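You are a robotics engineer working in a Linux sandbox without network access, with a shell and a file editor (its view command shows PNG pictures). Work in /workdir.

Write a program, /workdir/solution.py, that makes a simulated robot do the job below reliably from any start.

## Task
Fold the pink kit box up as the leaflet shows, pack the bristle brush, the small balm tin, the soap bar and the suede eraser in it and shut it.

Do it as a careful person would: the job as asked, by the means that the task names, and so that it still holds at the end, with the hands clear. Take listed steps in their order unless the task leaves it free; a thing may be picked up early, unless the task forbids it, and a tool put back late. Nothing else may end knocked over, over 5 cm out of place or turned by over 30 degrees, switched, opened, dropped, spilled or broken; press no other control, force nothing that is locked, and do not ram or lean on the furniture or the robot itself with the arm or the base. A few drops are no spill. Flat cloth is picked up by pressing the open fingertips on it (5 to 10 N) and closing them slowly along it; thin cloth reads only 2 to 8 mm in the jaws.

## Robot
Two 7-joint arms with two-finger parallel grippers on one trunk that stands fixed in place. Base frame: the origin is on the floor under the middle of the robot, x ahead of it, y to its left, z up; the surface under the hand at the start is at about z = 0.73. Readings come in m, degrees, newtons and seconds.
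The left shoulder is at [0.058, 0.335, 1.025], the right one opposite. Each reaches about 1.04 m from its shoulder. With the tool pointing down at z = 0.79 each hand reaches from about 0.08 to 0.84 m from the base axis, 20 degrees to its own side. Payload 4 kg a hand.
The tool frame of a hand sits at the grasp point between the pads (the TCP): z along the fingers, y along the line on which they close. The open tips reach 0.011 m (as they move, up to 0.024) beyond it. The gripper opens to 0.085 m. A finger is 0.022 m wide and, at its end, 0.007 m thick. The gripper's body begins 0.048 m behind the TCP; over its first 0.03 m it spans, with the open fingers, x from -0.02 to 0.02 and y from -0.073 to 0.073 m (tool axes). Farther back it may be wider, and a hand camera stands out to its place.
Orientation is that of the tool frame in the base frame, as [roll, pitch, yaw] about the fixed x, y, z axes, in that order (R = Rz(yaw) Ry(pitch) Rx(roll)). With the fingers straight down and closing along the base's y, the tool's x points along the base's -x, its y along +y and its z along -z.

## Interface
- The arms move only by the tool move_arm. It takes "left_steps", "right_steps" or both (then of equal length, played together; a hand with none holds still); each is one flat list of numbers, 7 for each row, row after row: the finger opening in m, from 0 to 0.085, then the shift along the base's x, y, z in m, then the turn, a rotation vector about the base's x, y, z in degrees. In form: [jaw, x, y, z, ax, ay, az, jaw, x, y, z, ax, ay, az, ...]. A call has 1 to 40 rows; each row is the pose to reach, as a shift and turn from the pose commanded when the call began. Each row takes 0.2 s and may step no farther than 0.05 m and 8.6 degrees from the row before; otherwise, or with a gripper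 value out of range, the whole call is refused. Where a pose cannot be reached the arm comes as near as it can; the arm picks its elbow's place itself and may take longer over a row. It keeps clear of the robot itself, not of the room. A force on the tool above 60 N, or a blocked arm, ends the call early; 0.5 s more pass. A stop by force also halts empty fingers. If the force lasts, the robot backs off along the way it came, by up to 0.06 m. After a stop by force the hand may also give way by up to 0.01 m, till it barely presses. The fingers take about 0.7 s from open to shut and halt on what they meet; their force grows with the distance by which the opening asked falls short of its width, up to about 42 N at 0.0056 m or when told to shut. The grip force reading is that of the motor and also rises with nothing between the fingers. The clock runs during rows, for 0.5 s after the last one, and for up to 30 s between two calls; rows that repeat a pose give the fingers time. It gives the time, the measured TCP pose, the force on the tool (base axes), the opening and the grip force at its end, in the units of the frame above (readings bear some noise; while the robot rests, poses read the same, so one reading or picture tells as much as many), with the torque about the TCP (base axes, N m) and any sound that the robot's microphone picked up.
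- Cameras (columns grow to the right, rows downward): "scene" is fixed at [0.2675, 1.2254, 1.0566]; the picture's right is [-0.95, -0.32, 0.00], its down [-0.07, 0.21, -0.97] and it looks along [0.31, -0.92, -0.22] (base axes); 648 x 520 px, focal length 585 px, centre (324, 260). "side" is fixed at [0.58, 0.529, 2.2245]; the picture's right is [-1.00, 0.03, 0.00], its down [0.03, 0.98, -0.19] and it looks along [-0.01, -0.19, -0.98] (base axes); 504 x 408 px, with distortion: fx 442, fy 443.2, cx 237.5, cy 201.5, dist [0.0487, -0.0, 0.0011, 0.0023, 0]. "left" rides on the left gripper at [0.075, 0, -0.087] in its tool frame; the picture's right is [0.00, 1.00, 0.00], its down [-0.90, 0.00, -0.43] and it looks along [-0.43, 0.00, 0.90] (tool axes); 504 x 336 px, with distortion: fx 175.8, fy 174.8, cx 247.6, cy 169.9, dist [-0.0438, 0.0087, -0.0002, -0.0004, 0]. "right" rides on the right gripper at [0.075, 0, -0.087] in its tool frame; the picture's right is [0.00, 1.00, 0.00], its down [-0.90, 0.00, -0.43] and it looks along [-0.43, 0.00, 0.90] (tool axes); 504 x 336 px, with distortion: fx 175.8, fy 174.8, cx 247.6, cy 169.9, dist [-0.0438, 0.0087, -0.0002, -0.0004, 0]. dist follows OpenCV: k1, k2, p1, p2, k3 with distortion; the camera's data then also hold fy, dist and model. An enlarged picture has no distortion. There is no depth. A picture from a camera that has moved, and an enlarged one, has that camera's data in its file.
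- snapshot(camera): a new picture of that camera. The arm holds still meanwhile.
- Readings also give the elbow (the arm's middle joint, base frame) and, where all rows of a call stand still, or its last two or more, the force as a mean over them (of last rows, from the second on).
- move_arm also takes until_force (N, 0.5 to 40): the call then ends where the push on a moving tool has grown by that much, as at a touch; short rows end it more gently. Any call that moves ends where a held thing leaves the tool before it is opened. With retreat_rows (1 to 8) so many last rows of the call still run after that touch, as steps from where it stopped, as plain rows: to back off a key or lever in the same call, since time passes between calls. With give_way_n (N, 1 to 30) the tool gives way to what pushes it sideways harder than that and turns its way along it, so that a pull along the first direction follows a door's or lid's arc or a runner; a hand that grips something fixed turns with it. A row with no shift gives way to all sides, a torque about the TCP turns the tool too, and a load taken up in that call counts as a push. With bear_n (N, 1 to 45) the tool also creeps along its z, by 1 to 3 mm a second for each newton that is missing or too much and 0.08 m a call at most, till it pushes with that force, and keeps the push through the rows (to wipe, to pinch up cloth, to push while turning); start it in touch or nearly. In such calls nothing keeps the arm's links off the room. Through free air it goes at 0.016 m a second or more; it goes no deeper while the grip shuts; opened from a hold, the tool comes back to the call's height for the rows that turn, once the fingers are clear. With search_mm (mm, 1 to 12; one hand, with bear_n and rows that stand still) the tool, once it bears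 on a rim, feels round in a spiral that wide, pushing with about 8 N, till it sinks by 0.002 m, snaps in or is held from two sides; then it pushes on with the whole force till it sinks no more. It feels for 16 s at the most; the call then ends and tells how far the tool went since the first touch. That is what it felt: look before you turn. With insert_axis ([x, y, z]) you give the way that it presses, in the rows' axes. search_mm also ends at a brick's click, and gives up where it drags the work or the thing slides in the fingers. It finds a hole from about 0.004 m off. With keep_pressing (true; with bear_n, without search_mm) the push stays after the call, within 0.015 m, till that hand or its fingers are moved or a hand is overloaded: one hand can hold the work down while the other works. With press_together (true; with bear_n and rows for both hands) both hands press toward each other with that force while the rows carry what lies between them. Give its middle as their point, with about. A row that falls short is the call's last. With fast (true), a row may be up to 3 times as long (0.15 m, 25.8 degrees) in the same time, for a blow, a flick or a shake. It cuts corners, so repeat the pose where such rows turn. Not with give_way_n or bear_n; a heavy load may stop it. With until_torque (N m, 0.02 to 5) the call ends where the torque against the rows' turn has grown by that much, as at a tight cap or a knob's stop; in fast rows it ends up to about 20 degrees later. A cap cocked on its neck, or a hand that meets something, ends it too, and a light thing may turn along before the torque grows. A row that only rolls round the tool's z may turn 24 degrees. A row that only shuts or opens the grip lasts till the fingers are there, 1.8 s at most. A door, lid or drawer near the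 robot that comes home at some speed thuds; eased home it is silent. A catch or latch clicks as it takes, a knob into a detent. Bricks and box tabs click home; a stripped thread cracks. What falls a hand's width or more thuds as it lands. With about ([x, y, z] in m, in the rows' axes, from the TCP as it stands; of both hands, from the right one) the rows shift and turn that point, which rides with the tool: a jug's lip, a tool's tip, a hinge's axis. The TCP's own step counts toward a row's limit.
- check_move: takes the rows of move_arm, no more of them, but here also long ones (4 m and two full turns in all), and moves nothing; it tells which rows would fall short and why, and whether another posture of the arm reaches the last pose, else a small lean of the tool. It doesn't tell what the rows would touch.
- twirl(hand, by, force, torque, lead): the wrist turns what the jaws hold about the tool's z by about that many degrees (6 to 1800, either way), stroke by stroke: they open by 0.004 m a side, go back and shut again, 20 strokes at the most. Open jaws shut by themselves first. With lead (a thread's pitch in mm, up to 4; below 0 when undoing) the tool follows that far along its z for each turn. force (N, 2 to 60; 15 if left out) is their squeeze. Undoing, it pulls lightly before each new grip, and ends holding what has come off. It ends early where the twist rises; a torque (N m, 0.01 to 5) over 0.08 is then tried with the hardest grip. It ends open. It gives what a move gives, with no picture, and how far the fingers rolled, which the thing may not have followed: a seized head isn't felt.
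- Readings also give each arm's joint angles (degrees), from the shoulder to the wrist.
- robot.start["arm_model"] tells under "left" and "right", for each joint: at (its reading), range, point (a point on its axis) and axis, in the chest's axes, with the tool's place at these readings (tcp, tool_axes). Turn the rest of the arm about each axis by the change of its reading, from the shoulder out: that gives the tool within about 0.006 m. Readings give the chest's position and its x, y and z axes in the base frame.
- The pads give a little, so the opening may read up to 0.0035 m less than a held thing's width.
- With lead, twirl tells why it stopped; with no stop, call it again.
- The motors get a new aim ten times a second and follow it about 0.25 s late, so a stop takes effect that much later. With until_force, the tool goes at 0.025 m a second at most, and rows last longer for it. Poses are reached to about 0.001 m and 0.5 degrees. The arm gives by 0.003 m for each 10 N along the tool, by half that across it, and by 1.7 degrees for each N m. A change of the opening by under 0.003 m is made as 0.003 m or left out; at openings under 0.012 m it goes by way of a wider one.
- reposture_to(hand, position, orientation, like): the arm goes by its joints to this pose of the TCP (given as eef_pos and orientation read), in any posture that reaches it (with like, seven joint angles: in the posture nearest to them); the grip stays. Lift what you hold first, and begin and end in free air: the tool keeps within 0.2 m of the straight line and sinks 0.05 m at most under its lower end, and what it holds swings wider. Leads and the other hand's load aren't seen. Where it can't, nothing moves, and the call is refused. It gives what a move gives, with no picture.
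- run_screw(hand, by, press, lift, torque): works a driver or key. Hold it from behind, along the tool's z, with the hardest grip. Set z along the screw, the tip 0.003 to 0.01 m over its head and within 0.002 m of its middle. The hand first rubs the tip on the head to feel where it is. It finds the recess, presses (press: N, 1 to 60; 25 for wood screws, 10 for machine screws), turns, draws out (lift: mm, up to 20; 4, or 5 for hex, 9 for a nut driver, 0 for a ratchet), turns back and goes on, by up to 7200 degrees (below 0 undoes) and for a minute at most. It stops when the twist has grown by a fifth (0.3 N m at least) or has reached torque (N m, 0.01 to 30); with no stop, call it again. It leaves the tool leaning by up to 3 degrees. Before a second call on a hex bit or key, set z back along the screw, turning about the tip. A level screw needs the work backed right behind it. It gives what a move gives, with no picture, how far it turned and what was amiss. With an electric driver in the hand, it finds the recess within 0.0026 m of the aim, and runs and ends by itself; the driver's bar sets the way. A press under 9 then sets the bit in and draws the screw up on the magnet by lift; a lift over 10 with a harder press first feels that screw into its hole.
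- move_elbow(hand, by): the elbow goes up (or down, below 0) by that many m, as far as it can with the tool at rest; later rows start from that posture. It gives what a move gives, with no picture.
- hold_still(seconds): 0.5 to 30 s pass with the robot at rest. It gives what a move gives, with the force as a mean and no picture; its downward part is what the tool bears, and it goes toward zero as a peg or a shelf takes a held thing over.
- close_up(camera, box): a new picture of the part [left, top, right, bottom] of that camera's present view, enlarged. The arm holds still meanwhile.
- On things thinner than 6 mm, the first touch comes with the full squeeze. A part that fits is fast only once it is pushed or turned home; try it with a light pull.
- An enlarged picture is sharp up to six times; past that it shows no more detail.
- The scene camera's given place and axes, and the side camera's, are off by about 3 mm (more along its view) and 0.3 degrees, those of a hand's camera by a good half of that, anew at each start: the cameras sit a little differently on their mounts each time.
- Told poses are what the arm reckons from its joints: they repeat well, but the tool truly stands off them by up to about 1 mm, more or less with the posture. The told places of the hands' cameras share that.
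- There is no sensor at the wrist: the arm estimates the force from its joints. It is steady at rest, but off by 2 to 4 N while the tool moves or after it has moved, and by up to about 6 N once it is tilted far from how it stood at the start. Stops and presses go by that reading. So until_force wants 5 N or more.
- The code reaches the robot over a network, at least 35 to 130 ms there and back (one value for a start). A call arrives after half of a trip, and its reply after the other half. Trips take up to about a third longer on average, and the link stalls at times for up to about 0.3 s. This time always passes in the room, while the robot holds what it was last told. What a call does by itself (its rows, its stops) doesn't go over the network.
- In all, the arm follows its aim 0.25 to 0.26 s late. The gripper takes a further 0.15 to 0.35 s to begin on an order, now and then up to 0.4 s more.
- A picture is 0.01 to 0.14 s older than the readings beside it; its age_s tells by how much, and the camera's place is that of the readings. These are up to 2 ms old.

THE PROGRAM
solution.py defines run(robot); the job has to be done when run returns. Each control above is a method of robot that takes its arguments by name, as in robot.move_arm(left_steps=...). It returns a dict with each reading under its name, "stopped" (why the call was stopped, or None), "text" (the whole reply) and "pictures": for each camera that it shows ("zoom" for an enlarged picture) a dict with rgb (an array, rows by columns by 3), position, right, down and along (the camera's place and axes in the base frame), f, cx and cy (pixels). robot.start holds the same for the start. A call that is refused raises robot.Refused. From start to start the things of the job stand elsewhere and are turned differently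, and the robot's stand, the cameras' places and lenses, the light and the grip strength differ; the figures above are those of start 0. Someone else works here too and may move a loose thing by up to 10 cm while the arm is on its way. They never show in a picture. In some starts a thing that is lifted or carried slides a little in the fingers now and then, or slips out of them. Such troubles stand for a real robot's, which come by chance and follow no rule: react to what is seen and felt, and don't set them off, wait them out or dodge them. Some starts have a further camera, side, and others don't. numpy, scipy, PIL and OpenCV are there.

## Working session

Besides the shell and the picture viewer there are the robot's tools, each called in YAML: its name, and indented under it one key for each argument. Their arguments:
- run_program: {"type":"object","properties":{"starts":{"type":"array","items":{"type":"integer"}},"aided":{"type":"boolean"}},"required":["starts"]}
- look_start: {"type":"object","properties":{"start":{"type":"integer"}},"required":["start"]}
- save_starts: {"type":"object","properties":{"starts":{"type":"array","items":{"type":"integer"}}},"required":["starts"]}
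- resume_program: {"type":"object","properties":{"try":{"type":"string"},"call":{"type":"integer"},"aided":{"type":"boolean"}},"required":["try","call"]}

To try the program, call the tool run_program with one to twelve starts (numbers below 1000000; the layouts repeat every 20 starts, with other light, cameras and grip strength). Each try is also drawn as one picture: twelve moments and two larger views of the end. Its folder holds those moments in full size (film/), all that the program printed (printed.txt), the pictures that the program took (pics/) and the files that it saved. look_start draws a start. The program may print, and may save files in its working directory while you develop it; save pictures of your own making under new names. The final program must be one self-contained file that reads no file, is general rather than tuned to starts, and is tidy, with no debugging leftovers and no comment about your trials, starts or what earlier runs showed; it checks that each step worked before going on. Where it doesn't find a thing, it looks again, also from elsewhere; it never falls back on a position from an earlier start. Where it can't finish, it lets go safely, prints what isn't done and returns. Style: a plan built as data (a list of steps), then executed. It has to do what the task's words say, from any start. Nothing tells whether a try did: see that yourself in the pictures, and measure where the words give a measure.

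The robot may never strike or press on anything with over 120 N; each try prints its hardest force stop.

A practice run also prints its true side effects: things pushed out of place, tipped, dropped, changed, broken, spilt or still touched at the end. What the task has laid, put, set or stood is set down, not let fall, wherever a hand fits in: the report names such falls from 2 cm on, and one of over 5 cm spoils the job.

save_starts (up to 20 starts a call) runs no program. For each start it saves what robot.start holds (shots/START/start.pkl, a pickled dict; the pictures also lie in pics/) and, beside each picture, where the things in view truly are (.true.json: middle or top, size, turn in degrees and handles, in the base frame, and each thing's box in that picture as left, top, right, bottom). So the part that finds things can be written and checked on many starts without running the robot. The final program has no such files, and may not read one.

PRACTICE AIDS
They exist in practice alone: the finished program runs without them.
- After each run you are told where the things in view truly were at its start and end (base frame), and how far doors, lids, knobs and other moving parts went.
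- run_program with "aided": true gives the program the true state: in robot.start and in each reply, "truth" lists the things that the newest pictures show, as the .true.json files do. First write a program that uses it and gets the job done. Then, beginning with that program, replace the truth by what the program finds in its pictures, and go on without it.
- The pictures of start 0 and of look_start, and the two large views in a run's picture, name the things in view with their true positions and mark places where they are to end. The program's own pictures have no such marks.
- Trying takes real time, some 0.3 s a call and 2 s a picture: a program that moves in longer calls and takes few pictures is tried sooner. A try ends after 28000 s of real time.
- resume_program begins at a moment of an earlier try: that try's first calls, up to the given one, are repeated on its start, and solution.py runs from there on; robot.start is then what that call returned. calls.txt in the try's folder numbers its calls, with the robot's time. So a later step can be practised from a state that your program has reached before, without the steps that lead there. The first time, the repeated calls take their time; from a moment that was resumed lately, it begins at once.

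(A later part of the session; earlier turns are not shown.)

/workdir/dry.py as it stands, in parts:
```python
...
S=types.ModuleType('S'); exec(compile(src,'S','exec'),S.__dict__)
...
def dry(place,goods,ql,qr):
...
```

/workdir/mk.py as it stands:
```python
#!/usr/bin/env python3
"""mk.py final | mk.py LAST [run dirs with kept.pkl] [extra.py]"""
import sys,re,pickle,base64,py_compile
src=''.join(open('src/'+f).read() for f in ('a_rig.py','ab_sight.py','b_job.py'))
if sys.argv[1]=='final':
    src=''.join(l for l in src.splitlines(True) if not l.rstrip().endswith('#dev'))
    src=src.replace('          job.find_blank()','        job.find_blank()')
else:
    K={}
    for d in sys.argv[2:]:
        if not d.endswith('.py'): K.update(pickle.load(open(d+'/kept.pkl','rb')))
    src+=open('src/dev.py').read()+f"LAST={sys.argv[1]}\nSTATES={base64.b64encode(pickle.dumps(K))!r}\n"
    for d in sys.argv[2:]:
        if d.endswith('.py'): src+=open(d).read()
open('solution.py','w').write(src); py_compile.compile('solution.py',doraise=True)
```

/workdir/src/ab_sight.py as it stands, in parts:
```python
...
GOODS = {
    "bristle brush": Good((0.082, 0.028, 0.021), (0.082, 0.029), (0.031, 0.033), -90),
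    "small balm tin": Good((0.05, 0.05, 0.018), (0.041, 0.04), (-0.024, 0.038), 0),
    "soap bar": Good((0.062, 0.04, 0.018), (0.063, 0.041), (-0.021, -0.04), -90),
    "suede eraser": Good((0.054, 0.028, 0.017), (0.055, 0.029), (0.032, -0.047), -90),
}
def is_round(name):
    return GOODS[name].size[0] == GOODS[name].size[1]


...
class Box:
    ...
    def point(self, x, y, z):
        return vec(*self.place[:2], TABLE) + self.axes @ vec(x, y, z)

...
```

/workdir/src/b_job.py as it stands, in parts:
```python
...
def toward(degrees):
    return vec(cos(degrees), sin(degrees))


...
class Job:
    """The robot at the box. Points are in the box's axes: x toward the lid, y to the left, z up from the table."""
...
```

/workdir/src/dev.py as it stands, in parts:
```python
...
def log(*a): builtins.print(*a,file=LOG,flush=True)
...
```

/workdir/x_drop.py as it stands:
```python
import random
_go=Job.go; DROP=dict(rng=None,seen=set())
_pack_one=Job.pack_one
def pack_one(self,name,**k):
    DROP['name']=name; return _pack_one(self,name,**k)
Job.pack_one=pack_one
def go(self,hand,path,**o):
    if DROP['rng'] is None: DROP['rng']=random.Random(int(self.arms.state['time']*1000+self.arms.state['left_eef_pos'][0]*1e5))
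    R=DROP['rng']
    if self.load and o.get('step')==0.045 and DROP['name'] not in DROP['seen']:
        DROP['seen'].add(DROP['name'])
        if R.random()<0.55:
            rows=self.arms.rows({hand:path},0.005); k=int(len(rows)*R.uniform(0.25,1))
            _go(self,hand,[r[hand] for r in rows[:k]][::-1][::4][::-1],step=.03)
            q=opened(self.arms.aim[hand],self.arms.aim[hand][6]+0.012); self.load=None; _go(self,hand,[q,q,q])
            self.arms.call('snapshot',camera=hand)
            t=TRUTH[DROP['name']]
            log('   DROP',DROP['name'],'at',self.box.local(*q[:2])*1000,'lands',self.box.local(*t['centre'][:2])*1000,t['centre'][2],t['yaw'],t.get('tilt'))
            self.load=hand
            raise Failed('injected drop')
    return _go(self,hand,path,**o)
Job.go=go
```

```bash
cd /workdir && cat dry.py; cat dryrep.py
```

```text
"""Kinematic dry run of the whole plan."""
import sys,types,glob,re
from kin import *
src=''.join(open('src/'+f).read() for f in ('a_rig.py','ab_sight.py','b_job.py'))
src=''.join(l for l in src.splitlines(True) if not l.rstrip().endswith('#dev')).replace('          job.find_blank()','        job.find_blank()')
src=src.replace('on_ears(0, 0.03)[2]','0')
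import os
for a,b in eval(os.environ.get('SUB','[]')):
    assert a in src,a
    src=src.replace(a,b)
S=types.ModuleType('S'); exec(compile(src,'S','exec'),S.__dict__)
LINES=src.splitlines()
del S.PLAN[int(os.environ.get('N',99)):]
L=pickle.load(open('layouts.pkl','rb'))
STARTS={int(d.split('/')[1]):{k:v for k,v in pickle.load(open(d,'rb')).items() if k!='pictures'} for d in glob.glob('shots/*/start.pkl')}
ARM={h:Arm(h) for h in S.HANDS}
def segd(a,b,c,d):
    t=np.linspace(0,1,25)[:,None]; P=a+t*(b-a); u=d-c
    s=np.clip((P-c)@u/(u@u),0,1)[:,None]; return np.linalg.norm(P-c-s*u,axis=1).min()
class Robot:
    class Refused(Exception): pass
    def __init__(s,ql,qr):
        s.q={'left':np.radians(ql),'right':np.radians(qr)}; s.jaw={h:.085 for h in S.HANDS}; s.n=0; s.rec=[]
        s.cmd={h:ARM[h].fk(s.q[h])[:2] for h in S.HANDS}
        s.start=s.reply(); s.start['arm_model']=ST['arm_model']
    def reply(s):
        s.n+=1; r={'stopped':None,'text':'heard: click' if s.n%4==0 else ''}
        for h in S.HANDS:
            p,R=s.cmd[h]; r.update({h+'_eef_pos':p,h+'_orientation':Rot.from_matrix(R).as_euler('xyz',degrees=True),h+'_gripper_width':s.jaw[h]+(.009 if .002<s.jaw[h]<.004 else .005),h+'_grip_force':20,h+'_contact_force':[0,0,0],h+'_joint angles':list(np.degrees(s.q[h]))})
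        return r
    def where(s):
        f=sys._getframe(); 
        while f and (f.f_code.co_filename!='S' or f.f_code.co_name in ('call','move','go','travel','press','reposture','<lambda>')): f=f.f_back
        w=f'{f.f_code.co_name}:{f.f_lineno}'
        while f and f.f_code.co_name!='carry_out': f=f.f_back
        return (f.f_locals['step'].action.__name__+''.join('-'+a[0] for a in f.f_locals['step'].arguments[-1:]) if f else '')+'/'+w
    def note(s,w,err,k=0):
        F={h:ARM[h].fk(s.q[h]) for h in S.HANDS}; seg={}
        for h,(p,R,P,A) in F.items(): seg[h]=dict(fore=(P[3],P[5]),wrist=(P[5],P[6]),grip=(P[6],p-.05*R[:,2]),up=(P[1],P[3]))
        m={}
        for a,b in (('fore','fore'),('fore','wrist'),('wrist','fore'),('wrist','wrist'),('grip','grip'),('up','fore'),('fore','up')): m[a+'-'+b]=segd(*seg['left'][a],*seg['right'][b])*1000
        for h in S.HANDS:
            mg=np.degrees(np.minimum(s.q[h]-ARM[h].rng[:,0],ARM[h].rng[:,1]-s.q[h]))
            for j in range(7): m[f'{h[0]}j{j+1}']=mg[j]
            m[h[0]+'j6sing']=np.degrees(s.q[h][5]); m[h[0]+'j2sing']=np.degrees(s.q[h][1]); m[h[0]+'err']=-err.get(h,0)*1000
            m[h[0]+'trunk']=min(segd(*seg[h][k],np.array([0,0,.7]),np.array([0,0,1.4])) for k in ('fore','wrist','up'))*1000
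            m[h[0]+'elbz']=F[h][2][3][2]*1000
        s.rec.append((w+f'#{k}',m))
    def move_arm(s,**a):
        rows={h:np.reshape(a[h+'_steps'],(-1,7)) for h in S.HANDS if h+'_steps' in a}; c0=dict(s.cmd); w=s.where()
        for k in range(len(next(iter(rows.values())))):
            err={}
            for h,r in rows.items():
                s.cmd[h]=c0[h][0]+r[k,1:4],Rot.from_rotvec(r[k,4:],degrees=True).as_matrix()@c0[h][1]; s.jaw[h]=r[k,0]
                s.q[h],e=ARM[h].ik(s.q[h],*s.cmd[h]); err[h]=np.abs(e).max()
            s.note(w,err,k)
        return s.reply()
    def reposture_to(s,hand,position,orientation,like):
        s.cmd[hand]=np.array(position),Rot.from_euler('xyz',orientation,degrees=True).as_matrix()
        s.q[hand],e=ARM[hand].ik(np.radians(like),*s.cmd[hand],it=100); s.note(s.where()+'REPOSTURE',{}); return s.reply()
    def snapshot(s,camera): return {'text':'','pictures':{camera:None}}
class View:
    def __init__(s,hand,*a): s.hand=hand; s.table=None
S.View=View
def press(self,hand,q,*a,**k): self.go(hand,[q])
S.Job.press=press
_carry=S.Job.carry
def carry(self,hand,spot,*a):
    _carry(self,hand,spot,*a); n=[n for n,g in S.GOODS.items() if g.spot==spot]
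    if n: self.sight.goods[n[0]]=(self.box.point(*spot,0)[:2],90)
S.Job.carry=carry
def dry(place,goods,ql,qr):
    class Sight:
        def __init__(s): s.goods=dict(goods)
        def search(s,v,b): return S.Box(place)
        def matches(s,*a): return True
        def calibrate(s,v,b): return b
        def track(s,v,b,e): return S.Box(b.place,{**b.angle,**e})
        def rims(s,*a): return np.zeros((0,2))
        def find(s,v,n,at,r):
            p,y=s.goods[n]
            return S.Seen(0,np.array(p),y,S.GOODS[n].size[0]) if np.abs(p-at[:2]).max()<r else S.UNSEEN
    S.Sight=Sight; out=[]; S.print=lambda *a: out.append(a[0])
    r=Robot(ql,qr); S.run(r); return r.rec,out
def goods_of(lay):
    return {n:(np.array(L[lay][n]['centre'][:2]),L[lay][n]['yaw']) for n in S.GOODS}
def case(a):
    lay,sl,sr,seed,wide=a; g=np.random.default_rng(seed); b=L[lay]['pink kit box']; place=np.r_[b['centre'][:2],b['yaw']+90]; goods=goods_of(lay)
    if seed:
        place=place+g.uniform(-1,1,3)*((.02,.02,5) if wide else (.006,.006,2))
        for n in goods:
            if g.random()<.4: a_=g.uniform(0,360); goods[n]=(goods[n][0]+g.uniform(.03,.1)*S.toward(a_),goods[n][1]+g.uniform(-90,90)*(g.random()<.5))
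    return a,place,*dry(place,goods,STARTS[sl]['left_joint angles'],STARTS[sr]['right_joint angles'])
if __name__=='__main__':
    from multiprocessing import Pool
    g=np.random.default_rng(int(sys.argv[2])); K=list(STARTS); lays=[9,6,7,14,1,0,8,18,2,12,5,15]
    cases=[(lays[i%len(lays)],int(g.choice(K)),int(g.choice(K)),int(g.integers(1,1e6)),int(sys.argv[3])) for i in range(int(sys.argv[1]))]
    with Pool(2) as p: R=p.map(case,cases,1)
    keys=list(R[0][2][0][1])
    pickle.dump((keys,[(a,pl,[w for w,_ in rec],np.float32([list(m.values()) for _,m in rec]),out) for a,pl,rec,out in R],LINES),open('dry.pkl','wb'))
import pickle,sys,numpy as np,collections
keys,R,LINES=pickle.load(open('dry.pkl','rb'))
lim=dict.fromkeys(keys,12); lim.update({'fore-fore':135,'fore-wrist':135,'wrist-fore':135,'wrist-wrist':130,'grip-grip':100,'up-fore':160,'fore-up':160,'lerr':-1,'rerr':-1,'ltrunk':230,'rtrunk':50,'lelbz':1000,'relbz':1000,'lj4':4,'rj4':4,'lj2sing':-99,'rj2sing':-99,'lj6sing':3,'rj6sing':3})
print(collections.Counter(o for r in R for o in r[4]))
for i,k in enumerate(keys):
    W={}
    for a,pl,ws,M,_ in R:
        for j in np.nonzero(M[:,i]<lim[k])[0]:
            w,row=ws[j].split('#'); e=W.setdefault(w,[1e9,None,set()]); e[2].add(a)
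            if M[j,i]<e[0]: e[:2]=M[j,i],(a[:3],row)
            if 'sing' in k or 'err' in k or k[1:] in ('j7','j6'): break
    print(k,'min %.0f'%min(r[3][:,i].min() for r in R),end='; ' if not W else '\n')
    for w,e in sorted(W.items(),key=lambda x:x[1][0])[:8]: print('    %.0f'%e[0],w,e[1],len(e[2]))
```

```bash
cd /workdir && python3 - <<'EOF'
s=open('dry.py').read()
a=s.index("_carry=S.Job.carry"); b=s.index("def dry(")
s=s[:a]+'''_set=S.Job.set_down
def set_down(self,hand,spot,*a):
    ok=_set(self,hand,spot,*a); self.sight.goods[self.name]=(self.box.point(*spot,0)[:2],self.box.place[2]+a[0]); return ok
S.Job.set_down=set_down
def has_slid(self,hand,name):
    again=getattr(self,'name',None)==name; self.name=name; return not again and int(self.box.place[0]*1e5+len(name))%3==0
S.Job.has_slid=has_slid
'''+s[b:]
open('dry.py','w').write(s)
EOF
export OMP_NUM_THREADS=1; time python3 dry.py 96 78 1 && python3 dryrep.py
```

```text
Counter({'The box is folded, packed and shut.': 96, 'pack the small balm tin: it did not lie well in the fingers and has been laid down beside the box': 35, 'pack the soap bar: it did not lie well in the fingers and has been laid down beside the box': 35, 'pack the bristle brush: it did not lie well in the fingers and has been laid down beside the box': 33, 'pack the suede eraser: it did not lie well in the fingers and has been laid down beside the box': 28})
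fore-fore min 129
    129 lock_front/stand_sides:757 ((9, 1007, 1080), '0') 8
    129 lock_front/stand_sides:756 ((9, 1007, 1080), '8') 4
fore-wrist min 129
    129 lock_front/stand_sides:757 ((9, 1007, 1080), '0') 8
    129 lock_front/stand_sides:756 ((9, 1007, 1080), '8') 4
wrist-fore min 143; wrist-wrist min 137; grip-grip min 102; up-fore min 154
    154 lower_lid/lower_lid:1144 ((9, 1007, 1080), '15') 1
    158 lower_lid/lower_lid:1145 ((9, 1007, 1080), '0') 1
fore-up min 240; lj1 min 100; lj2 min 47; lj3 min 99; lj4 min 4; lj5 min 112; lj6 min 19; lj7 min 14; lj6sing min 10; lj2sing min 0; lerr min -0; ltrunk min 240; lelbz min 1111; rj1 min 55; rj2 min 48; rj3 min 77; rj4 min 6; rj5 min 94; rj6 min 21; rj7 min 18; rj6sing min -12
    -1 raise_back/raise_back:891 ((6, 1145, 1085), '8') 63
    3 raise_back/raise_back:892 ((8, 1003, 14), '0') 1
rj2sing min -44; rerr min -0; rtrunk min 137; relbz min 1110; 
real	2m2.877s
user	3m58.423s
sys	0m1.196s
```

```bash
cd /workdir && sed 's/R.random()<0.55/R.random()<0.35/; s/R.uniform(0.25,1)/R.uniform(0.5,1)/' x_drop.py > x_mix.py && cat >> x_mix.py <<'EOF'
_grip=Job.grip
def grip(self,hand,name,seen,heading,spare):
    R=DROP['rng']; o=0
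    if name not in DROP['seen'] and R.random()<0.3:
        o=R.choice((-1,1))*R.uniform(.3,.9)*(0.012 if is_round(name) else GOODS[name].size[0]/2); log('   OFFSET',name,round(o*1000))
    return _grip(self,hand,name,seen._replace(place=seen.place-o*toward(heading)),heading,spare)
Job.grip=grip
EOF
./mk.py 99 x_mix.py
```

```text
(no output)
```

run_program:
  starts: [360,361,362,363,364,365,366,367,368,369]
  aided: true

```text
start 360: the program ran to its end; ended at 742 s after 399 calls; force stops 0; side effects: small balm tin was let fall 5 cm into its place; picture: runs/130_start360/film.png
truly, at the start (base frame, m): pink kit box middle [0.499, 0.218, 0.731], turned -90.0 degrees; bristle brush middle [0.555, -0.11, 0.749], turned -90.0 degrees; pink kit box inside top [0.501, 0.218, 0.733], turned -90.0 degrees; small balm tin middle [0.48, -0.045, 0.748], turned -90.0 degrees; soap bar middle [0.475, -0.138, 0.748], turned -86.0 degrees; suede eraser middle [0.402, -0.08, 0.747], turned -95.0 degrees; pink kit box left side middle [0.5, 0.334, 0.731], turned to 0.0 degrees (shut 90.0, open 0.0); goods board middle [0.48, -0.09, 0.734], turned -90.0 degrees; pink kit box left back ear middle [0.6, 0.334, 0.731], turned to 0.0 degrees (shut 90.0, open 0.0); pink kit box left front ear middle [0.397, 0.335, 0.731], turned to -0.0 degrees (shut 90.0, open 0.0); pink kit box front wall middle [0.398, 0.219, 0.731], turned to -0.0 degrees (shut 90.0, open 0.0); pink kit box back wall middle [0.6, 0.218, 0.731], turned to -0.0 degrees (shut 90.0, open 0.0); pink kit box wall top middle [0.37, 0.219, 0.731], turned to -0.0 degrees (shut 90.0, open 0.0); pink kit box inner wall middle [0.343, 0.219, 0.731], turned to 0.0 degrees (shut 90.0, open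 0.0); pink kit box right side middle [0.498, 0.102, 0.731], turned to 0.0 degrees (shut 90.0, open 0.0); pink kit box left lid wing middle [0.7, 0.323, 0.731], turned to 0.0 degrees (shut 90.0, open 0.0)
truly, at the end (base frame, m): pink kit box middle [0.422, 0.217, 0.731], turned -88.0 degrees; bristle brush middle [0.452, 0.25, 0.743], turned -88.0 degrees; pink kit box inside top [0.424, 0.217, 0.733], turned -88.0 degrees; small balm tin middle [0.397, 0.255, 0.742], turned -93.0 degrees; soap bar middle [0.402, 0.175, 0.742], turned -88.0 degrees; suede eraser middle [0.455, 0.171, 0.741], turned -88.0 degrees; pink kit box right lid wing middle [0.427, 0.129, 0.758], turned to 87.8 degrees (shut 90.0, open 0.0); pink kit box right side middle [0.424, 0.125, 0.756], turned to 89.5 degrees (shut 90.0, open 0.0); pink kit box lid middle [0.427, 0.217, 0.777], turned to 92.4 degrees (shut 90.0, open 0.0); pink kit box left lid wing middle [0.422, 0.305, 0.758], turned to 87.8 degrees (shut 90.0, open 0.0); pink kit box left back ear middle [0.493, 0.283, 0.756], turned to 89.7 degrees (shut 90.0, open 0.0); pink kit box left side middle [0.419, 0.309, 0.756], turned to 89.5 degrees (shut 90.0, open 0.0); pink kit box right back ear middle [0.497, 0.155, 0.756], turned to 89.7 degrees (shut 90.0, open 0.0); pink kit box wall top middle [0.348, 0.215, 0.781], turned to 86.0 degrees (shut 90.0, open 0.0); pink kit box right front ear middle [0.35, 0.153, 0.756], turned to 89.6 degrees (shut 90.0, open 0.0); pink kit box back wall middle [0.498, 0.219, 0.756], turned to 90.2 degrees (shut 90.0, open 0.0)
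truly, parts that move: pink kit box left side turns from 90 (shut) to 0 (open) degrees: 0 at the start, 0 to 136.6 on the way, 89.5 at the end; pink kit box left back ear turns from 90 (shut) to 0 (open) degrees: 0 at the start, -3.6 to 172 on the way, 89.7 at the end; pink kit box left front ear turns from 90 (shut) to 0 (open) degrees: -0 at the start, -3.6 to 171.9 on the way, 89.6 at the end; pink kit box front wall turns from 90 (shut) to 0 (open) degrees: -0 at the start, -0.1 to 90.7 on the way, 89.4 at the end; pink kit box back wall turns from 90 (shut) to 0 (open) degrees: -0 at the start, -1.5 to 90.6 on the way, 90.2 at the end; pink kit box wall top turns from 90 (shut) to 0 (open) degrees: -0 at the start, -0 to 87.5 on the way, 86 at the end; pink kit box inner wall turns from 90 (shut) to 0 (open) degrees: 0 at the start, 0 to 137.2 on the way, 93.2 at the end; pink kit box right side turns from 90 (shut) to 0 (open) degrees: 0 at the start, 0 to 136.6 on the way, 89.5 at the end
pack the small balm tin: the small balm tin is not in the fingers
pack the small balm tin: injected drop
pack the small balm tin: the small balm tin is not in its place
pack the soap bar: it did not lie well in the fingers and has been laid down beside the box
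The box is folded, packed and shut.

start 361: the program ran to its end; ended at 674 s after 362 calls; force stops 0; side effects: none; picture: runs/130_start361/film.png
truly, at the start (base frame, m): pink kit box middle [0.435, 0.155, 0.731], turned -90.0 degrees; bristle brush middle [0.505, -0.16, 0.749], turned -90.0 degrees; pink kit box inside top [0.437, 0.155, 0.733], turned -90.0 degrees; small balm tin middle [0.43, -0.095, 0.748], turned -90.0 degrees; soap bar middle [0.425, -0.188, 0.748], turned -86.0 degrees; suede eraser middle [0.352, -0.13, 0.747], turned -95.0 degrees; goods board middle [0.43, -0.14, 0.734], turned -90.0 degrees; pink kit box left back ear middle [0.536, 0.271, 0.731], turned to 0.0 degrees (shut 90.0, open 0.0); pink kit box back wall middle [0.537, 0.155, 0.731], turned to -0.0 degrees (shut 90.0, open 0.0); pink kit box left side middle [0.435, 0.271, 0.731], turned to 0.0 degrees (shut 90.0, open 0.0); pink kit box right back ear middle [0.536, 0.039, 0.731], turned to 0.0 degrees (shut 90.0, open 0.0); pink kit box right side middle [0.435, 0.039, 0.731], turned to 0.0 degrees (shut 90.0, open 0.0); pink kit box left lid wing middle [0.636, 0.261, 0.731], turned to 0.0 degrees (shut 90.0, open 0.0); pink kit box lid middle [0.633, 0.155, 0.731], turned to 0.0 degrees (shut 90.0, open 0.0); pink kit box left front ear middle [0.333, 0.271, 0.731], turned to -0.0 degrees (shut 90.0, open 0.0); pink kit box front wall middle [0.334, 0.155, 0.731], turned to -0.0 degrees (shut 90.0, open 0.0)
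truly, at the end (base frame, m): pink kit box middle [0.355, 0.155, 0.731], turned -90.0 degrees; bristle brush middle [0.385, 0.186, 0.743], turned -90.0 degrees; pink kit box inside top [0.356, 0.155, 0.733], turned -90.0 degrees; small balm tin middle [0.331, 0.192, 0.742], turned -91.0 degrees; soap bar middle [0.334, 0.113, 0.742], turned -90.0 degrees; suede eraser middle [0.386, 0.105, 0.741], turned -90.0 degrees; pink kit box right lid wing middle [0.357, 0.067, 0.758], turned to 87.8 degrees (shut 90.0, open 0.0); pink kit box right side middle [0.355, 0.063, 0.756], turned to 89.5 degrees (shut 90.0, open 0.0); pink kit box lid middle [0.36, 0.155, 0.777], turned to 92.6 degrees (shut 90.0, open 0.0); pink kit box left lid wing middle [0.358, 0.242, 0.758], turned to 87.8 degrees (shut 90.0, open 0.0); pink kit box left back ear middle [0.428, 0.219, 0.756], turned to 89.6 degrees (shut 90.0, open 0.0); pink kit box left side middle [0.355, 0.246, 0.756], turned to 89.5 degrees (shut 90.0, open 0.0); pink kit box right back ear middle [0.428, 0.09, 0.756], turned to 89.6 degrees (shut 90.0, open 0.0); pink kit box wall top middle [0.281, 0.155, 0.781], turned to 86.8 degrees (shut 90.0, open 0.0); pink kit box right front ear middle [0.281, 0.092, 0.756], turned to 89.6 degrees (shut 90.0, open 0.0); pink kit box back wall middle [0.431, 0.155, 0.756], turned to 90.0 degrees (shut 90.0, open 0.0)
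truly, parts that move: pink kit box left back ear turns from 90 (shut) to 0 (open) degrees: 0 at the start, -3.7 to 172 on the way, 89.6 at the end; pink kit box back wall turns from 90 (shut) to 0 (open) degrees: -0 at the start, -2.2 to 90.6 on the way, 90 at the end; pink kit box left side turns from 90 (shut) to 0 (open) degrees: 0 at the start, 0 to 136.6 on the way, 89.5 at the end; pink kit box right back ear turns from 90 (shut) to 0 (open) degrees: 0 at the start, -5.5 to 172 on the way, 89.6 at the end; pink kit box right side turns from 90 (shut) to 0 (open) degrees: 0 at the start, 0 to 137.6 on the way, 89.5 at the end; pink kit box left lid wing turns from 90 (shut) to 0 (open) degrees: 0 at the start, 0 to 94.3 on the way, 87.8 at the end; pink kit box lid turns from 90 (shut) to 0 (open) degrees: 0 at the start, 0 to 92.6 on the way, 92.6 at the end; pink kit box left front ear turns from 90 (shut) to 0 (open) degrees: -0 at the start, -3.7 to 171.9 on the way, 89.6 at the end
pack the suede eraser: it did not lie well in the fingers and has been laid down beside the box
The box is folded, packed and shut.

start 362: the program ran to its end; ended at 742 s after 400 calls; force stops 0; side effects: none; picture: runs/130_start362/film.png
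truly, at the start (base frame, m): pink kit box middle [0.504, 0.211, 0.731], turned -94.0 degrees; bristle brush middle [0.555, -0.11, 0.749], turned -90.0 degrees; pink kit box inside top [0.506, 0.211, 0.733], turned -94.0 degrees; small balm tin middle [0.48, -0.045, 0.748], turned -90.0 degrees; soap bar middle [0.475, -0.138, 0.748], turned -86.0 degrees; suede eraser middle [0.402, -0.08, 0.747], turned -95.0 degrees; pink kit box left side middle [0.512, 0.327, 0.731], turned to 0.0 degrees (shut 90.0, open 0.0); pink kit box front wall middle [0.403, 0.218, 0.731], turned to -0.0 degrees (shut 90.0, open 0.0); goods board middle [0.48, -0.09, 0.734], turned -90.0 degrees; pink kit box left front ear middle [0.41, 0.334, 0.731], turned to -0.0 degrees (shut 90.0, open 0.0); pink kit box wall top middle [0.375, 0.22, 0.731], turned to -0.0 degrees (shut 90.0, open 0.0); pink kit box back wall middle [0.605, 0.203, 0.731], turned to -0.0 degrees (shut 90.0, open 0.0); pink kit box inner wall middle [0.348, 0.222, 0.731], turned to 0.0 degrees (shut 90.0, open 0.0); pink kit box left back ear middle [0.613, 0.319, 0.731], turned to 0.0 degrees (shut 90.0, open 0.0); pink kit box right side middle [0.495, 0.095, 0.731], turned to 0.0 degrees (shut 90.0, open 0.0); pink kit box right front ear middle [0.393, 0.103, 0.731], turned to -0.0 degrees (shut 90.0, open 0.0)
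truly, at the end (base frame, m): pink kit box middle [0.421, 0.221, 0.731], turned -94.0 degrees; bristle brush middle [0.454, 0.251, 0.743], turned -94.0 degrees; pink kit box inside top [0.423, 0.221, 0.733], turned -94.0 degrees; small balm tin middle [0.4, 0.259, 0.742], turned -88.0 degrees; soap bar middle [0.397, 0.181, 0.742], turned -94.0 degrees; suede eraser middle [0.449, 0.17, 0.741], turned -94.0 degrees; pink kit box right lid wing middle [0.417, 0.134, 0.758], turned to 87.8 degrees (shut 90.0, open 0.0); pink kit box right side middle [0.414, 0.13, 0.756], turned to 89.5 degrees (shut 90.0, open 0.0); pink kit box lid middle [0.426, 0.221, 0.777], turned to 92.5 degrees (shut 90.0, open 0.0); pink kit box left lid wing middle [0.431, 0.308, 0.758], turned to 87.8 degrees (shut 90.0, open 0.0); pink kit box left back ear middle [0.499, 0.28, 0.756], turned to 89.6 degrees (shut 90.0, open 0.0); pink kit box left side middle [0.428, 0.313, 0.756], turned to 89.5 degrees (shut 90.0, open 0.0); pink kit box right back ear middle [0.49, 0.152, 0.756], turned to 89.6 degrees (shut 90.0, open 0.0); pink kit box wall top middle [0.348, 0.227, 0.781], turned to 86.7 degrees (shut 90.0, open 0.0); pink kit box back wall middle [0.498, 0.215, 0.756], turned to 90.1 degrees (shut 90.0, open 0.0); pink kit box inner wall middle [0.352, 0.227, 0.757], turned to 92.4 degrees (shut 90.0, open 0.0)
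truly, parts that move: pink kit box left side turns from 90 (shut) to 0 (open) degrees: 0 at the start, 0 to 136.6 on the way, 89.5 at the end; pink kit box front wall turns from 90 (shut) to 0 (open) degrees: -0 at the start, -0.1 to 90.7 on the way, 89.4 at the end; pink kit box left front ear turns from 90 (shut) to 0 (open) degrees: -0 at the start, -3.7 to 171.7 on the way, 89.6 at the end; pink kit box wall top turns from 90 (shut) to 0 (open) degrees: -0 at the start, -0 to 89.2 on the way, 86.7 at the end; pink kit box back wall turns from 90 (shut) to 0 (open) degrees: -0 at the start, -3.1 to 90.6 on the way, 90.1 at the end; pink kit box inner wall turns from 90 (shut) to 0 (open) degrees: 0 at the start, 0 to 137.2 on the way, 92.4 at the end; pink kit box left back ear turns from 90 (shut) to 0 (open) degrees: 0 at the start, -3.7 to 172 on the way, 89.6 at the end; pink kit box right side turns from 90 (shut) to 0 (open) degrees: 0 at the start, 0 to 136 on the way, 89.5 at the end
pack the bristle brush: it did not lie well in the fingers and has been laid down beside the box
pack the small balm tin: injected drop
pack the suede eraser: the suede eraser is not in the fingers
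The box is folded, packed and shut.

start 363: the program ran to its end; ended at 769 s after 437 calls; force stops 0; side effects: none; picture: runs/130_start363/film.png
truly, at the start (base frame, m): pink kit box middle [0.502, 0.123, 0.731], turned -90.0 degrees; bristle brush middle [0.555, -0.21, 0.749], turned -90.0 degrees; pink kit box inside top [0.503, 0.123, 0.733], turned -90.0 degrees; small balm tin middle [0.48, -0.145, 0.748], turned -90.0 degrees; soap bar middle [0.475, -0.238, 0.748], turned -86.0 degrees; suede eraser middle [0.402, -0.18, 0.747], turned -95.0 degrees; goods board middle [0.48, -0.19, 0.734], turned -90.0 degrees; pink kit box right side middle [0.502, 0.007, 0.731], turned to 0.0 degrees (shut 90.0, open 0.0); pink kit box front wall middle [0.4, 0.123, 0.731], turned to -0.0 degrees (shut 90.0, open 0.0); pink kit box right front ear middle [0.4, 0.007, 0.731], turned to -0.0 degrees (shut 90.0, open 0.0); pink kit box wall top middle [0.373, 0.123, 0.731], turned to -0.0 degrees (shut 90.0, open 0.0); pink kit box inner wall middle [0.345, 0.122, 0.731], turned to 0.0 degrees (shut 90.0, open 0.0); pink kit box back wall middle [0.603, 0.123, 0.731], turned to -0.0 degrees (shut 90.0, open 0.0); pink kit box right back ear middle [0.603, 0.007, 0.731], turned to 0.0 degrees (shut 90.0, open 0.0); pink kit box left side middle [0.501, 0.239, 0.731], turned to 0.0 degrees (shut 90.0, open 0.0); pink kit box left front ear middle [0.399, 0.239, 0.731], turned to -0.0 degrees (shut 90.0, open 0.0)
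truly, at the end (base frame, m): pink kit box middle [0.394, 0.144, 0.731], turned -103.0 degrees; bristle brush middle [0.431, 0.168, 0.743], turned -102.0 degrees; pink kit box inside top [0.395, 0.144, 0.733], turned -103.0 degrees; small balm tin middle [0.379, 0.186, 0.742], turned -96.0 degrees; soap bar middle [0.363, 0.109, 0.742], turned -103.0 degrees; suede eraser middle [0.413, 0.091, 0.741], turned -102.0 degrees; pink kit box right lid wing middle [0.377, 0.058, 0.758], turned to 87.8 degrees (shut 90.0, open 0.0); pink kit box right side middle [0.374, 0.054, 0.756], turned to 89.5 degrees (shut 90.0, open 0.0); pink kit box lid middle [0.398, 0.143, 0.777], turned to 92.2 degrees (shut 90.0, open 0.0); pink kit box left lid wing middle [0.415, 0.229, 0.758], turned to 87.8 degrees (shut 90.0, open 0.0); pink kit box left back ear middle [0.479, 0.191, 0.756], turned to 91.0 degrees (shut 90.0, open 0.0); pink kit box left side middle [0.414, 0.234, 0.756], turned to 89.5 degrees (shut 90.0, open 0.0); pink kit box right back ear middle [0.451, 0.065, 0.756], turned to 89.9 degrees (shut 90.0, open 0.0); pink kit box wall top middle [0.322, 0.16, 0.781], turned to 87.1 degrees (shut 90.0, open 0.0); pink kit box right front ear middle [0.308, 0.099, 0.756], turned to 89.6 degrees (shut 90.0, open 0.0); pink kit box back wall middle [0.468, 0.127, 0.756], turned to 90.4 degrees (shut 90.0, open 0.0)
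truly, parts that move: pink kit box right side turns from 90 (shut) to 0 (open) degrees: 0 at the start, 0 to 136.5 on the way, 89.5 at the end; pink kit box front wall turns from 90 (shut) to 0 (open) degrees: -0 at the start, -0.1 to 90.7 on the way, 89.4 at the end; pink kit box right front ear turns from 90 (shut) to 0 (open) degrees: -0 at the start, -3.5 to 171.9 on the way, 89.6 at the end; pink kit box wall top turns from 90 (shut) to 0 (open) degrees: -0 at the start, -0 to 88.4 on the way, 87.1 at the end; pink kit box inner wall turns from 90 (shut) to 0 (open) degrees: 0 at the start, 0 to 135.3 on the way, 92.1 at the end; pink kit box back wall turns from 90 (shut) to 0 (open) degrees: -0 at the start, -1.6 to 90.6 on the way, 90.4 at the end; pink kit box right back ear turns from 90 (shut) to 0 (open) degrees: 0 at the start, -3.5 to 172 on the way, 89.9 at the end; pink kit box left side turns from 90 (shut) to 0 (open) degrees: 0 at the start, 0 to 136.8 on the way, 89.5 at the end
pack the bristle brush: injected drop
pack the small balm tin: injected drop
pack the soap bar: injected drop
The box is folded, packed and shut.

start 364: the program ran to its end; ended at 670 s after 371 calls; force stops 0; side effects: none; picture: runs/130_start364/film.png
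truly, at the start (base frame, m): pink kit box middle [0.464, 0.169, 0.731], turned -89.0 degrees; bristle brush middle [0.505, -0.16, 0.749], turned -90.0 degrees; pink kit box inside top [0.465, 0.169, 0.733], turned -89.0 degrees; small balm tin middle [0.43, -0.095, 0.748], turned -90.0 degrees; soap bar middle [0.425, -0.188, 0.748], turned -86.0 degrees; suede eraser middle [0.352, -0.13, 0.747], turned -95.0 degrees; pink kit box back wall middle [0.565, 0.17, 0.731], turned to -0.0 degrees (shut 90.0, open 0.0); pink kit box left side middle [0.463, 0.285, 0.731], turned to 0.0 degrees (shut 90.0, open 0.0); pink kit box left back ear middle [0.563, 0.286, 0.731], turned to 0.0 degrees (shut 90.0, open 0.0); pink kit box right side middle [0.465, 0.053, 0.731], turned to 0.0 degrees (shut 90.0, open 0.0); pink kit box right back ear middle [0.565, 0.054, 0.731], turned to 0.0 degrees (shut 90.0, open 0.0); pink kit box front wall middle [0.362, 0.168, 0.731], turned to -0.0 degrees (shut 90.0, open 0.0); pink kit box lid middle [0.661, 0.171, 0.731], turned to 0.0 degrees (shut 90.0, open 0.0); goods board middle [0.43, -0.14, 0.734], turned -90.0 degrees; pink kit box wall top middle [0.334, 0.168, 0.731], turned to -0.0 degrees (shut 90.0, open 0.0); pink kit box left lid wing middle [0.663, 0.276, 0.731], turned to 0.0 degrees (shut 90.0, open 0.0)
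truly, at the end (base frame, m): pink kit box middle [0.384, 0.164, 0.731], turned -89.0 degrees; bristle brush middle [0.416, 0.197, 0.743], turned -89.0 degrees; pink kit box inside top [0.386, 0.164, 0.733], turned -89.0 degrees; small balm tin middle [0.36, 0.201, 0.742], turned -90.0 degrees; soap bar middle [0.363, 0.124, 0.742], turned -90.0 degrees; suede eraser middle [0.416, 0.118, 0.741], turned 90.0 degrees; pink kit box right lid wing middle [0.387, 0.077, 0.758], turned to 87.8 degrees (shut 90.0, open 0.0); pink kit box right side middle [0.385, 0.073, 0.756], turned to 89.5 degrees (shut 90.0, open 0.0); pink kit box lid middle [0.389, 0.164, 0.777], turned to 92.3 degrees (shut 90.0, open 0.0); pink kit box left lid wing middle [0.386, 0.252, 0.758], turned to 87.8 degrees (shut 90.0, open 0.0); pink kit box left back ear middle [0.457, 0.229, 0.756], turned to 89.8 degrees (shut 90.0, open 0.0); pink kit box left side middle [0.383, 0.256, 0.756], turned to 89.5 degrees (shut 90.0, open 0.0); pink kit box right back ear middle [0.458, 0.101, 0.756], turned to 89.8 degrees (shut 90.0, open 0.0); pink kit box wall top middle [0.31, 0.164, 0.781], turned to 87.2 degrees (shut 90.0, open 0.0); pink kit box right front ear middle [0.311, 0.101, 0.756], turned to 89.6 degrees (shut 90.0, open 0.0); pink kit box back wall middle [0.46, 0.165, 0.756], turned to 90.3 degrees (shut 90.0, open 0.0)
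truly, parts that move: pink kit box back wall turns from 90 (shut) to 0 (open) degrees: -0 at the start, -1.8 to 90.5 on the way, 90.3 at the end; pink kit box left side turns from 90 (shut) to 0 (open) degrees: 0 at the start, 0 to 137.1 on the way, 89.5 at the end; pink kit box left back ear turns from 90 (shut) to 0 (open) degrees: 0 at the start, -4.5 to 172 on the way, 89.8 at the end; pink kit box right side turns from 90 (shut) to 0 (open) degrees: 0 at the start, 0 to 137.2 on the way, 89.5 at the end; pink kit box right back ear turns from 90 (shut) to 0 (open) degrees: 0 at the start, -4.6 to 172 on the way, 89.8 at the end; pink kit box front wall turns from 90 (shut) to 0 (open) degrees: -0 at the start, -0.1 to 90.7 on the way, 89.4 at the end; pink kit box lid turns from 90 (shut) to 0 (open) degrees: 0 at the start, 0 to 92.3 on the way, 92.3 at the end; pink kit box wall top turns from 90 (shut) to 0 (open) degrees: -0 at the start, -0 to 88.6 on the way, 87.2 at the end
pack the bristle brush: injected drop
pack the suede eraser: injected drop
The box is folded, packed and shut.

start 365: the program ran to its end; ended at 708 s after 392 calls; force stops 0; side effects: ck eraser was dropped, not set down; suede eraser was let fall 6 cm into its place; picture: runs/130_start365/film.png
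truly, at the start (base frame, m): pink kit box middle [0.464, 0.112, 0.731], turned -89.0 degrees; bristle brush middle [0.505, -0.21, 0.749], turned -90.0 degrees; pink kit box inside top [0.466, 0.112, 0.733], turned -89.0 degrees; small balm tin middle [0.43, -0.145, 0.748], turned -90.0 degrees; soap bar middle [0.425, -0.238, 0.748], turned -86.0 degrees; suede eraser middle [0.352, -0.18, 0.747], turned -95.0 degrees; pink kit box left side middle [0.462, 0.229, 0.731], turned to 0.0 degrees (shut 90.0, open 0.0); pink kit box left back ear middle [0.563, 0.23, 0.731], turned to 0.0 degrees (shut 90.0, open 0.0); pink kit box back wall middle [0.565, 0.114, 0.731], turned to -0.0 degrees (shut 90.0, open 0.0); pink kit box left front ear middle [0.36, 0.227, 0.731], turned to -0.0 degrees (shut 90.0, open 0.0); pink kit box left lid wing middle [0.663, 0.221, 0.731], turned to 0.0 degrees (shut 90.0, open 0.0); pink kit box front wall middle [0.363, 0.111, 0.731], turned to -0.0 degrees (shut 90.0, open 0.0); pink kit box lid middle [0.661, 0.116, 0.731], turned to 0.0 degrees (shut 90.0, open 0.0); goods board middle [0.43, -0.19, 0.734], turned -90.0 degrees; pink kit box wall top middle [0.335, 0.11, 0.731], turned to -0.0 degrees (shut 90.0, open 0.0); pink kit box right side middle [0.466, -0.004, 0.731], turned to 0.0 degrees (shut 90.0, open 0.0)
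truly, at the end (base frame, m): pink kit box middle [0.38, 0.107, 0.731], turned -90.0 degrees; bristle brush middle [0.41, 0.139, 0.743], turned -90.0 degrees; pink kit box inside top [0.381, 0.107, 0.733], turned -90.0 degrees; small balm tin middle [0.356, 0.143, 0.742], turned -91.0 degrees; soap bar middle [0.36, 0.067, 0.742], turned -89.0 degrees; suede eraser middle [0.424, 0.053, 0.741], turned 92.0 degrees; pink kit box right lid wing middle [0.382, 0.019, 0.758], turned to 87.8 degrees (shut 90.0, open 0.0); pink kit box right side middle [0.38, 0.015, 0.756], turned to 89.5 degrees (shut 90.0, open 0.0); pink kit box lid middle [0.384, 0.107, 0.777], turned to 92.2 degrees (shut 90.0, open 0.0); pink kit box left lid wing middle [0.382, 0.195, 0.758], turned to 87.8 degrees (shut 90.0, open 0.0); pink kit box left back ear middle [0.453, 0.172, 0.756], turned to 89.9 degrees (shut 90.0, open 0.0); pink kit box left side middle [0.379, 0.199, 0.756], turned to 89.5 degrees (shut 90.0, open 0.0); pink kit box right back ear middle [0.453, 0.043, 0.756], turned to 90.7 degrees (shut 90.0, open 0.0); pink kit box wall top middle [0.306, 0.107, 0.781], turned to 86.8 degrees (shut 90.0, open 0.0); pink kit box right front ear middle [0.306, 0.045, 0.756], turned to 89.6 degrees (shut 90.0, open 0.0); pink kit box back wall middle [0.456, 0.107, 0.756], turned to 90.4 degrees (shut 90.0, open 0.0)
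truly, parts that move: pink kit box left side turns from 90 (shut) to 0 (open) degrees: 0 at the start, 0 to 136.5 on the way, 89.5 at the end; pink kit box left back ear turns from 90 (shut) to 0 (open) degrees: 0 at the start, -3.4 to 172 on the way, 89.9 at the end; pink kit box back wall turns from 90 (shut) to 0 (open) degrees: -0 at the start, -2.1 to 90.6 on the way, 90.4 at the end; pink kit box left front ear turns from 90 (shut) to 0 (open) degrees: -0 at the start, -3.4 to 172 on the way, 89.6 at the end; pink kit box left lid wing turns from 90 (shut) to 0 (open) degrees: 0 at the start, 0 to 94.2 on the way, 87.8 at the end; pink kit box front wall turns from 90 (shut) to 0 (open) degrees: -0 at the start, -0.1 to 90.7 on the way, 89.4 at the end; pink kit box lid turns from 90 (shut) to 0 (open) degrees: 0 at the start, 0 to 92.3 on the way, 92.2 at the end; pink kit box wall top turns from 90 (shut) to 0 (open) degrees: -0 at the start, -0 to 88.2 on the way, 86.8 at the end
pack the bristle brush: it did not lie well in the fingers and has been laid down beside the box
pack the suede eraser: injected drop
pack the suede eraser: a finger met something at the suede eraser
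The box is folded, packed and shut.

start 366: the program ran to its end; ended at 865 s after 495 calls; force stops 0; side effects: none; picture: runs/130_start366/film.png
truly, at the start (base frame, m): pink kit box middle [0.485, 0.055, 0.731], turned -90.0 degrees; bristle brush middle [0.555, -0.26, 0.749], turned -90.0 degrees; pink kit box inside top [0.487, 0.055, 0.733], turned -90.0 degrees; small balm tin middle [0.48, -0.195, 0.748], turned -90.0 degrees; soap bar middle [0.475, -0.288, 0.748], turned -86.0 degrees; suede eraser middle [0.402, -0.23, 0.747], turned -95.0 degrees; pink kit box left side middle [0.485, 0.171, 0.731], turned to 0.0 degrees (shut 90.0, open 0.0); pink kit box back wall middle [0.587, 0.055, 0.731], turned to -0.0 degrees (shut 90.0, open 0.0); pink kit box left back ear middle [0.586, 0.171, 0.731], turned to 0.0 degrees (shut 90.0, open 0.0); goods board middle [0.48, -0.24, 0.734], turned -90.0 degrees; pink kit box front wall middle [0.384, 0.055, 0.731], turned to -0.0 degrees (shut 90.0, open 0.0); pink kit box left front ear middle [0.383, 0.171, 0.731], turned to -0.0 degrees (shut 90.0, open 0.0); pink kit box left lid wing middle [0.686, 0.161, 0.731], turned to 0.0 degrees (shut 90.0, open 0.0); pink kit box lid middle [0.683, 0.055, 0.731], turned to 0.0 degrees (shut 90.0, open 0.0); pink kit box right side middle [0.485, -0.061, 0.731], turned to 0.0 degrees (shut 90.0, open 0.0); pink kit box right back ear middle [0.586, -0.061, 0.731], turned to 0.0 degrees (shut 90.0, open 0.0)
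truly, at the end (base frame, m): pink kit box middle [0.402, 0.049, 0.731], turned -89.0 degrees; bristle brush middle [0.433, 0.081, 0.743], turned -89.0 degrees; pink kit box inside top [0.404, 0.049, 0.733], turned -89.0 degrees; small balm tin middle [0.377, 0.083, 0.742], turned -90.0 degrees; soap bar middle [0.383, 0.006, 0.742], turned -89.0 degrees; suede eraser middle [0.434, -0.004, 0.741], turned -89.0 degrees; pink kit box right lid wing middle [0.406, -0.039, 0.758], turned to 87.8 degrees (shut 90.0, open 0.0); pink kit box right side middle [0.403, -0.043, 0.756], turned to 89.5 degrees (shut 90.0, open 0.0); pink kit box left lid wing middle [0.404, 0.136, 0.758], turned to 87.8 degrees (shut 90.0, open 0.0); pink kit box left back ear middle [0.474, 0.114, 0.756], turned to 89.6 degrees (shut 90.0, open 0.0); pink kit box lid middle [0.407, 0.049, 0.777], turned to 92.7 degrees (shut 90.0, open 0.0); pink kit box left side middle [0.401, 0.14, 0.756], turned to 89.5 degrees (shut 90.0, open 0.0); pink kit box right back ear middle [0.476, -0.015, 0.756], turned to 89.6 degrees (shut 90.0, open 0.0); pink kit box wall top middle [0.328, 0.048, 0.781], turned to 85.7 degrees (shut 90.0, open 0.0); pink kit box right front ear middle [0.329, -0.015, 0.756], turned to 89.6 degrees (shut 90.0, open 0.0); pink kit box back wall middle [0.479, 0.05, 0.756], turned to 89.9 degrees (shut 90.0, open 0.0)
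truly, parts that move: pink kit box left side turns from 90 (shut) to 0 (open) degrees: 0 at the start, 0 to 136.8 on the way, 89.5 at the end; pink kit box back wall turns from 90 (shut) to 0 (open) degrees: -0 at the start, -2 to 90.6 on the way, 89.9 at the end; pink kit box left back ear turns from 90 (shut) to 0 (open) degrees: 0 at the start, -4 to 172 on the way, 89.6 at the end; pink kit box front wall turns from 90 (shut) to 0 (open) degrees: -0 at the start, -0.1 to 90.7 on the way, 89.4 at the end; pink kit box left front ear turns from 90 (shut) to 0 (open) degrees: -0 at the start, -4.1 to 171.9 on the way, 89.6 at the end; pink kit box left lid wing turns from 90 (shut) to 0 (open) degrees: 0 at the start, 0 to 94 on the way, 87.8 at the end; pink kit box lid turns from 90 (shut) to 0 (open) degrees: 0 at the start, 0 to 92.8 on the way, 92.7 at the end; pink kit box right side turns from 90 (shut) to 0 (open) degrees: 0 at the start, 0 to 136.9 on the way, 89.5 at the end
pack the bristle brush: injected drop
pack the bristle brush: the fingers hold something other than just the bristle brush
pack the bristle brush: the bristle brush is not in its place
pack the bristle brush: the fingers hold something other than just the bristle brush
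pack the bristle brush: the fingers hold something other than just the bristle brush
pack the bristle brush: the bristle brush is not in its place
pack the bristle brush: the fingers hold something other than just the bristle brush
pack the soap bar: injected drop
The box is folded, packed and shut.

start 367: the program ran to its end; ended at 750 s after 417 calls; force stops 0; side effects: none; picture: runs/130_start367/film.png
truly, at the start (base frame, m): pink kit box middle [0.567, 0.167, 0.731], turned -91.0 degrees; bristle brush middle [0.605, -0.16, 0.749], turned -90.0 degrees; pink kit box inside top [0.569, 0.167, 0.733], turned -91.0 degrees; small balm tin middle [0.53, -0.095, 0.748], turned -90.0 degrees; soap bar middle [0.525, -0.188, 0.748], turned -86.0 degrees; suede eraser middle [0.452, -0.13, 0.747], turned -95.0 degrees; goods board middle [0.53, -0.14, 0.734], turned -90.0 degrees; pink kit box front wall middle [0.466, 0.168, 0.731], turned to -0.0 degrees (shut 90.0, open 0.0); pink kit box left front ear middle [0.467, 0.285, 0.731], turned to -0.0 degrees (shut 90.0, open 0.0); pink kit box wall top middle [0.438, 0.169, 0.731], turned to -0.0 degrees (shut 90.0, open 0.0); pink kit box left side middle [0.569, 0.283, 0.731], turned to 0.0 degrees (shut 90.0, open 0.0); pink kit box inner wall middle [0.411, 0.169, 0.731], turned to 0.0 degrees (shut 90.0, open 0.0); pink kit box right front ear middle [0.463, 0.052, 0.731], turned to -0.0 degrees (shut 90.0, open 0.0); pink kit box left back ear middle [0.67, 0.282, 0.731], turned to 0.0 degrees (shut 90.0, open 0.0); pink kit box back wall middle [0.669, 0.166, 0.731], turned to -0.0 degrees (shut 90.0, open 0.0); pink kit box right side middle [0.566, 0.051, 0.731], turned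 to 0.0 degrees (shut 90.0, open 0.0)
truly, at the end (base frame, m): pink kit box middle [0.436, 0.171, 0.731], turned -90.0 degrees; bristle brush middle [0.467, 0.204, 0.743], turned -91.0 degrees; pink kit box inside top [0.438, 0.171, 0.733], turned -90.0 degrees; small balm tin middle [0.403, 0.208, 0.742], turned -91.0 degrees; soap bar middle [0.415, 0.131, 0.742], turned -90.0 degrees; suede eraser middle [0.468, 0.122, 0.741], turned -90.0 degrees; pink kit box right lid wing middle [0.439, 0.083, 0.758], turned to 87.8 degrees (shut 90.0, open 0.0); pink kit box right side middle [0.436, 0.079, 0.756], turned to 89.5 degrees (shut 90.0, open 0.0); pink kit box lid middle [0.441, 0.171, 0.777], turned to 92.6 degrees (shut 90.0, open 0.0); pink kit box left lid wing middle [0.439, 0.258, 0.758], turned to 87.8 degrees (shut 90.0, open 0.0); pink kit box left back ear middle [0.51, 0.235, 0.756], turned to 89.6 degrees (shut 90.0, open 0.0); pink kit box left side middle [0.436, 0.262, 0.756], turned to 89.5 degrees (shut 90.0, open 0.0); pink kit box right back ear middle [0.51, 0.107, 0.756], turned to 89.6 degrees (shut 90.0, open 0.0); pink kit box wall top middle [0.363, 0.17, 0.781], turned to 86.7 degrees (shut 90.0, open 0.0); pink kit box right front ear middle [0.363, 0.108, 0.756], turned to 89.6 degrees (shut 90.0, open 0.0); pink kit box back wall middle [0.513, 0.171, 0.756], turned to 90.0 degrees (shut 90.0, open 0.0)
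truly, parts that move: pink kit box front wall turns from 90 (shut) to 0 (open) degrees: -0 at the start, -0.1 to 90.8 on the way, 89.4 at the end; pink kit box left front ear turns from 90 (shut) to 0 (open) degrees: -0 at the start, -4.1 to 172 on the way, 89.6 at the end; pink kit box wall top turns from 90 (shut) to 0 (open) degrees: -0 at the start, -0 to 89.4 on the way, 86.7 at the end; pink kit box left side turns from 90 (shut) to 0 (open) degrees: 0 at the start, 0 to 136.8 on the way, 89.5 at the end; pink kit box inner wall turns from 90 (shut) to 0 (open) degrees: 0 at the start, 0 to 135.4 on the way, 92.5 at the end; pink kit box right front ear turns from 90 (shut) to 0 (open) degrees: -0 at the start, -5.3 to 171.9 on the way, 89.6 at the end; pink kit box left back ear turns from 90 (shut) to 0 (open) degrees: 0 at the start, -4 to 172 on the way, 89.6 at the end; pink kit box back wall turns from 90 (shut) to 0 (open) degrees: -0 at the start, -2.3 to 90.6 on the way, 90 at the end
pack the bristle brush: the bristle brush is not in the fingers
pack the suede eraser: the suede eraser is not in its place
The box is folded, packed and shut.

start 368: the program ran to its end; ended at 676 s after 378 calls; force stops 0; side effects: none; picture: runs/130_start368/film.png
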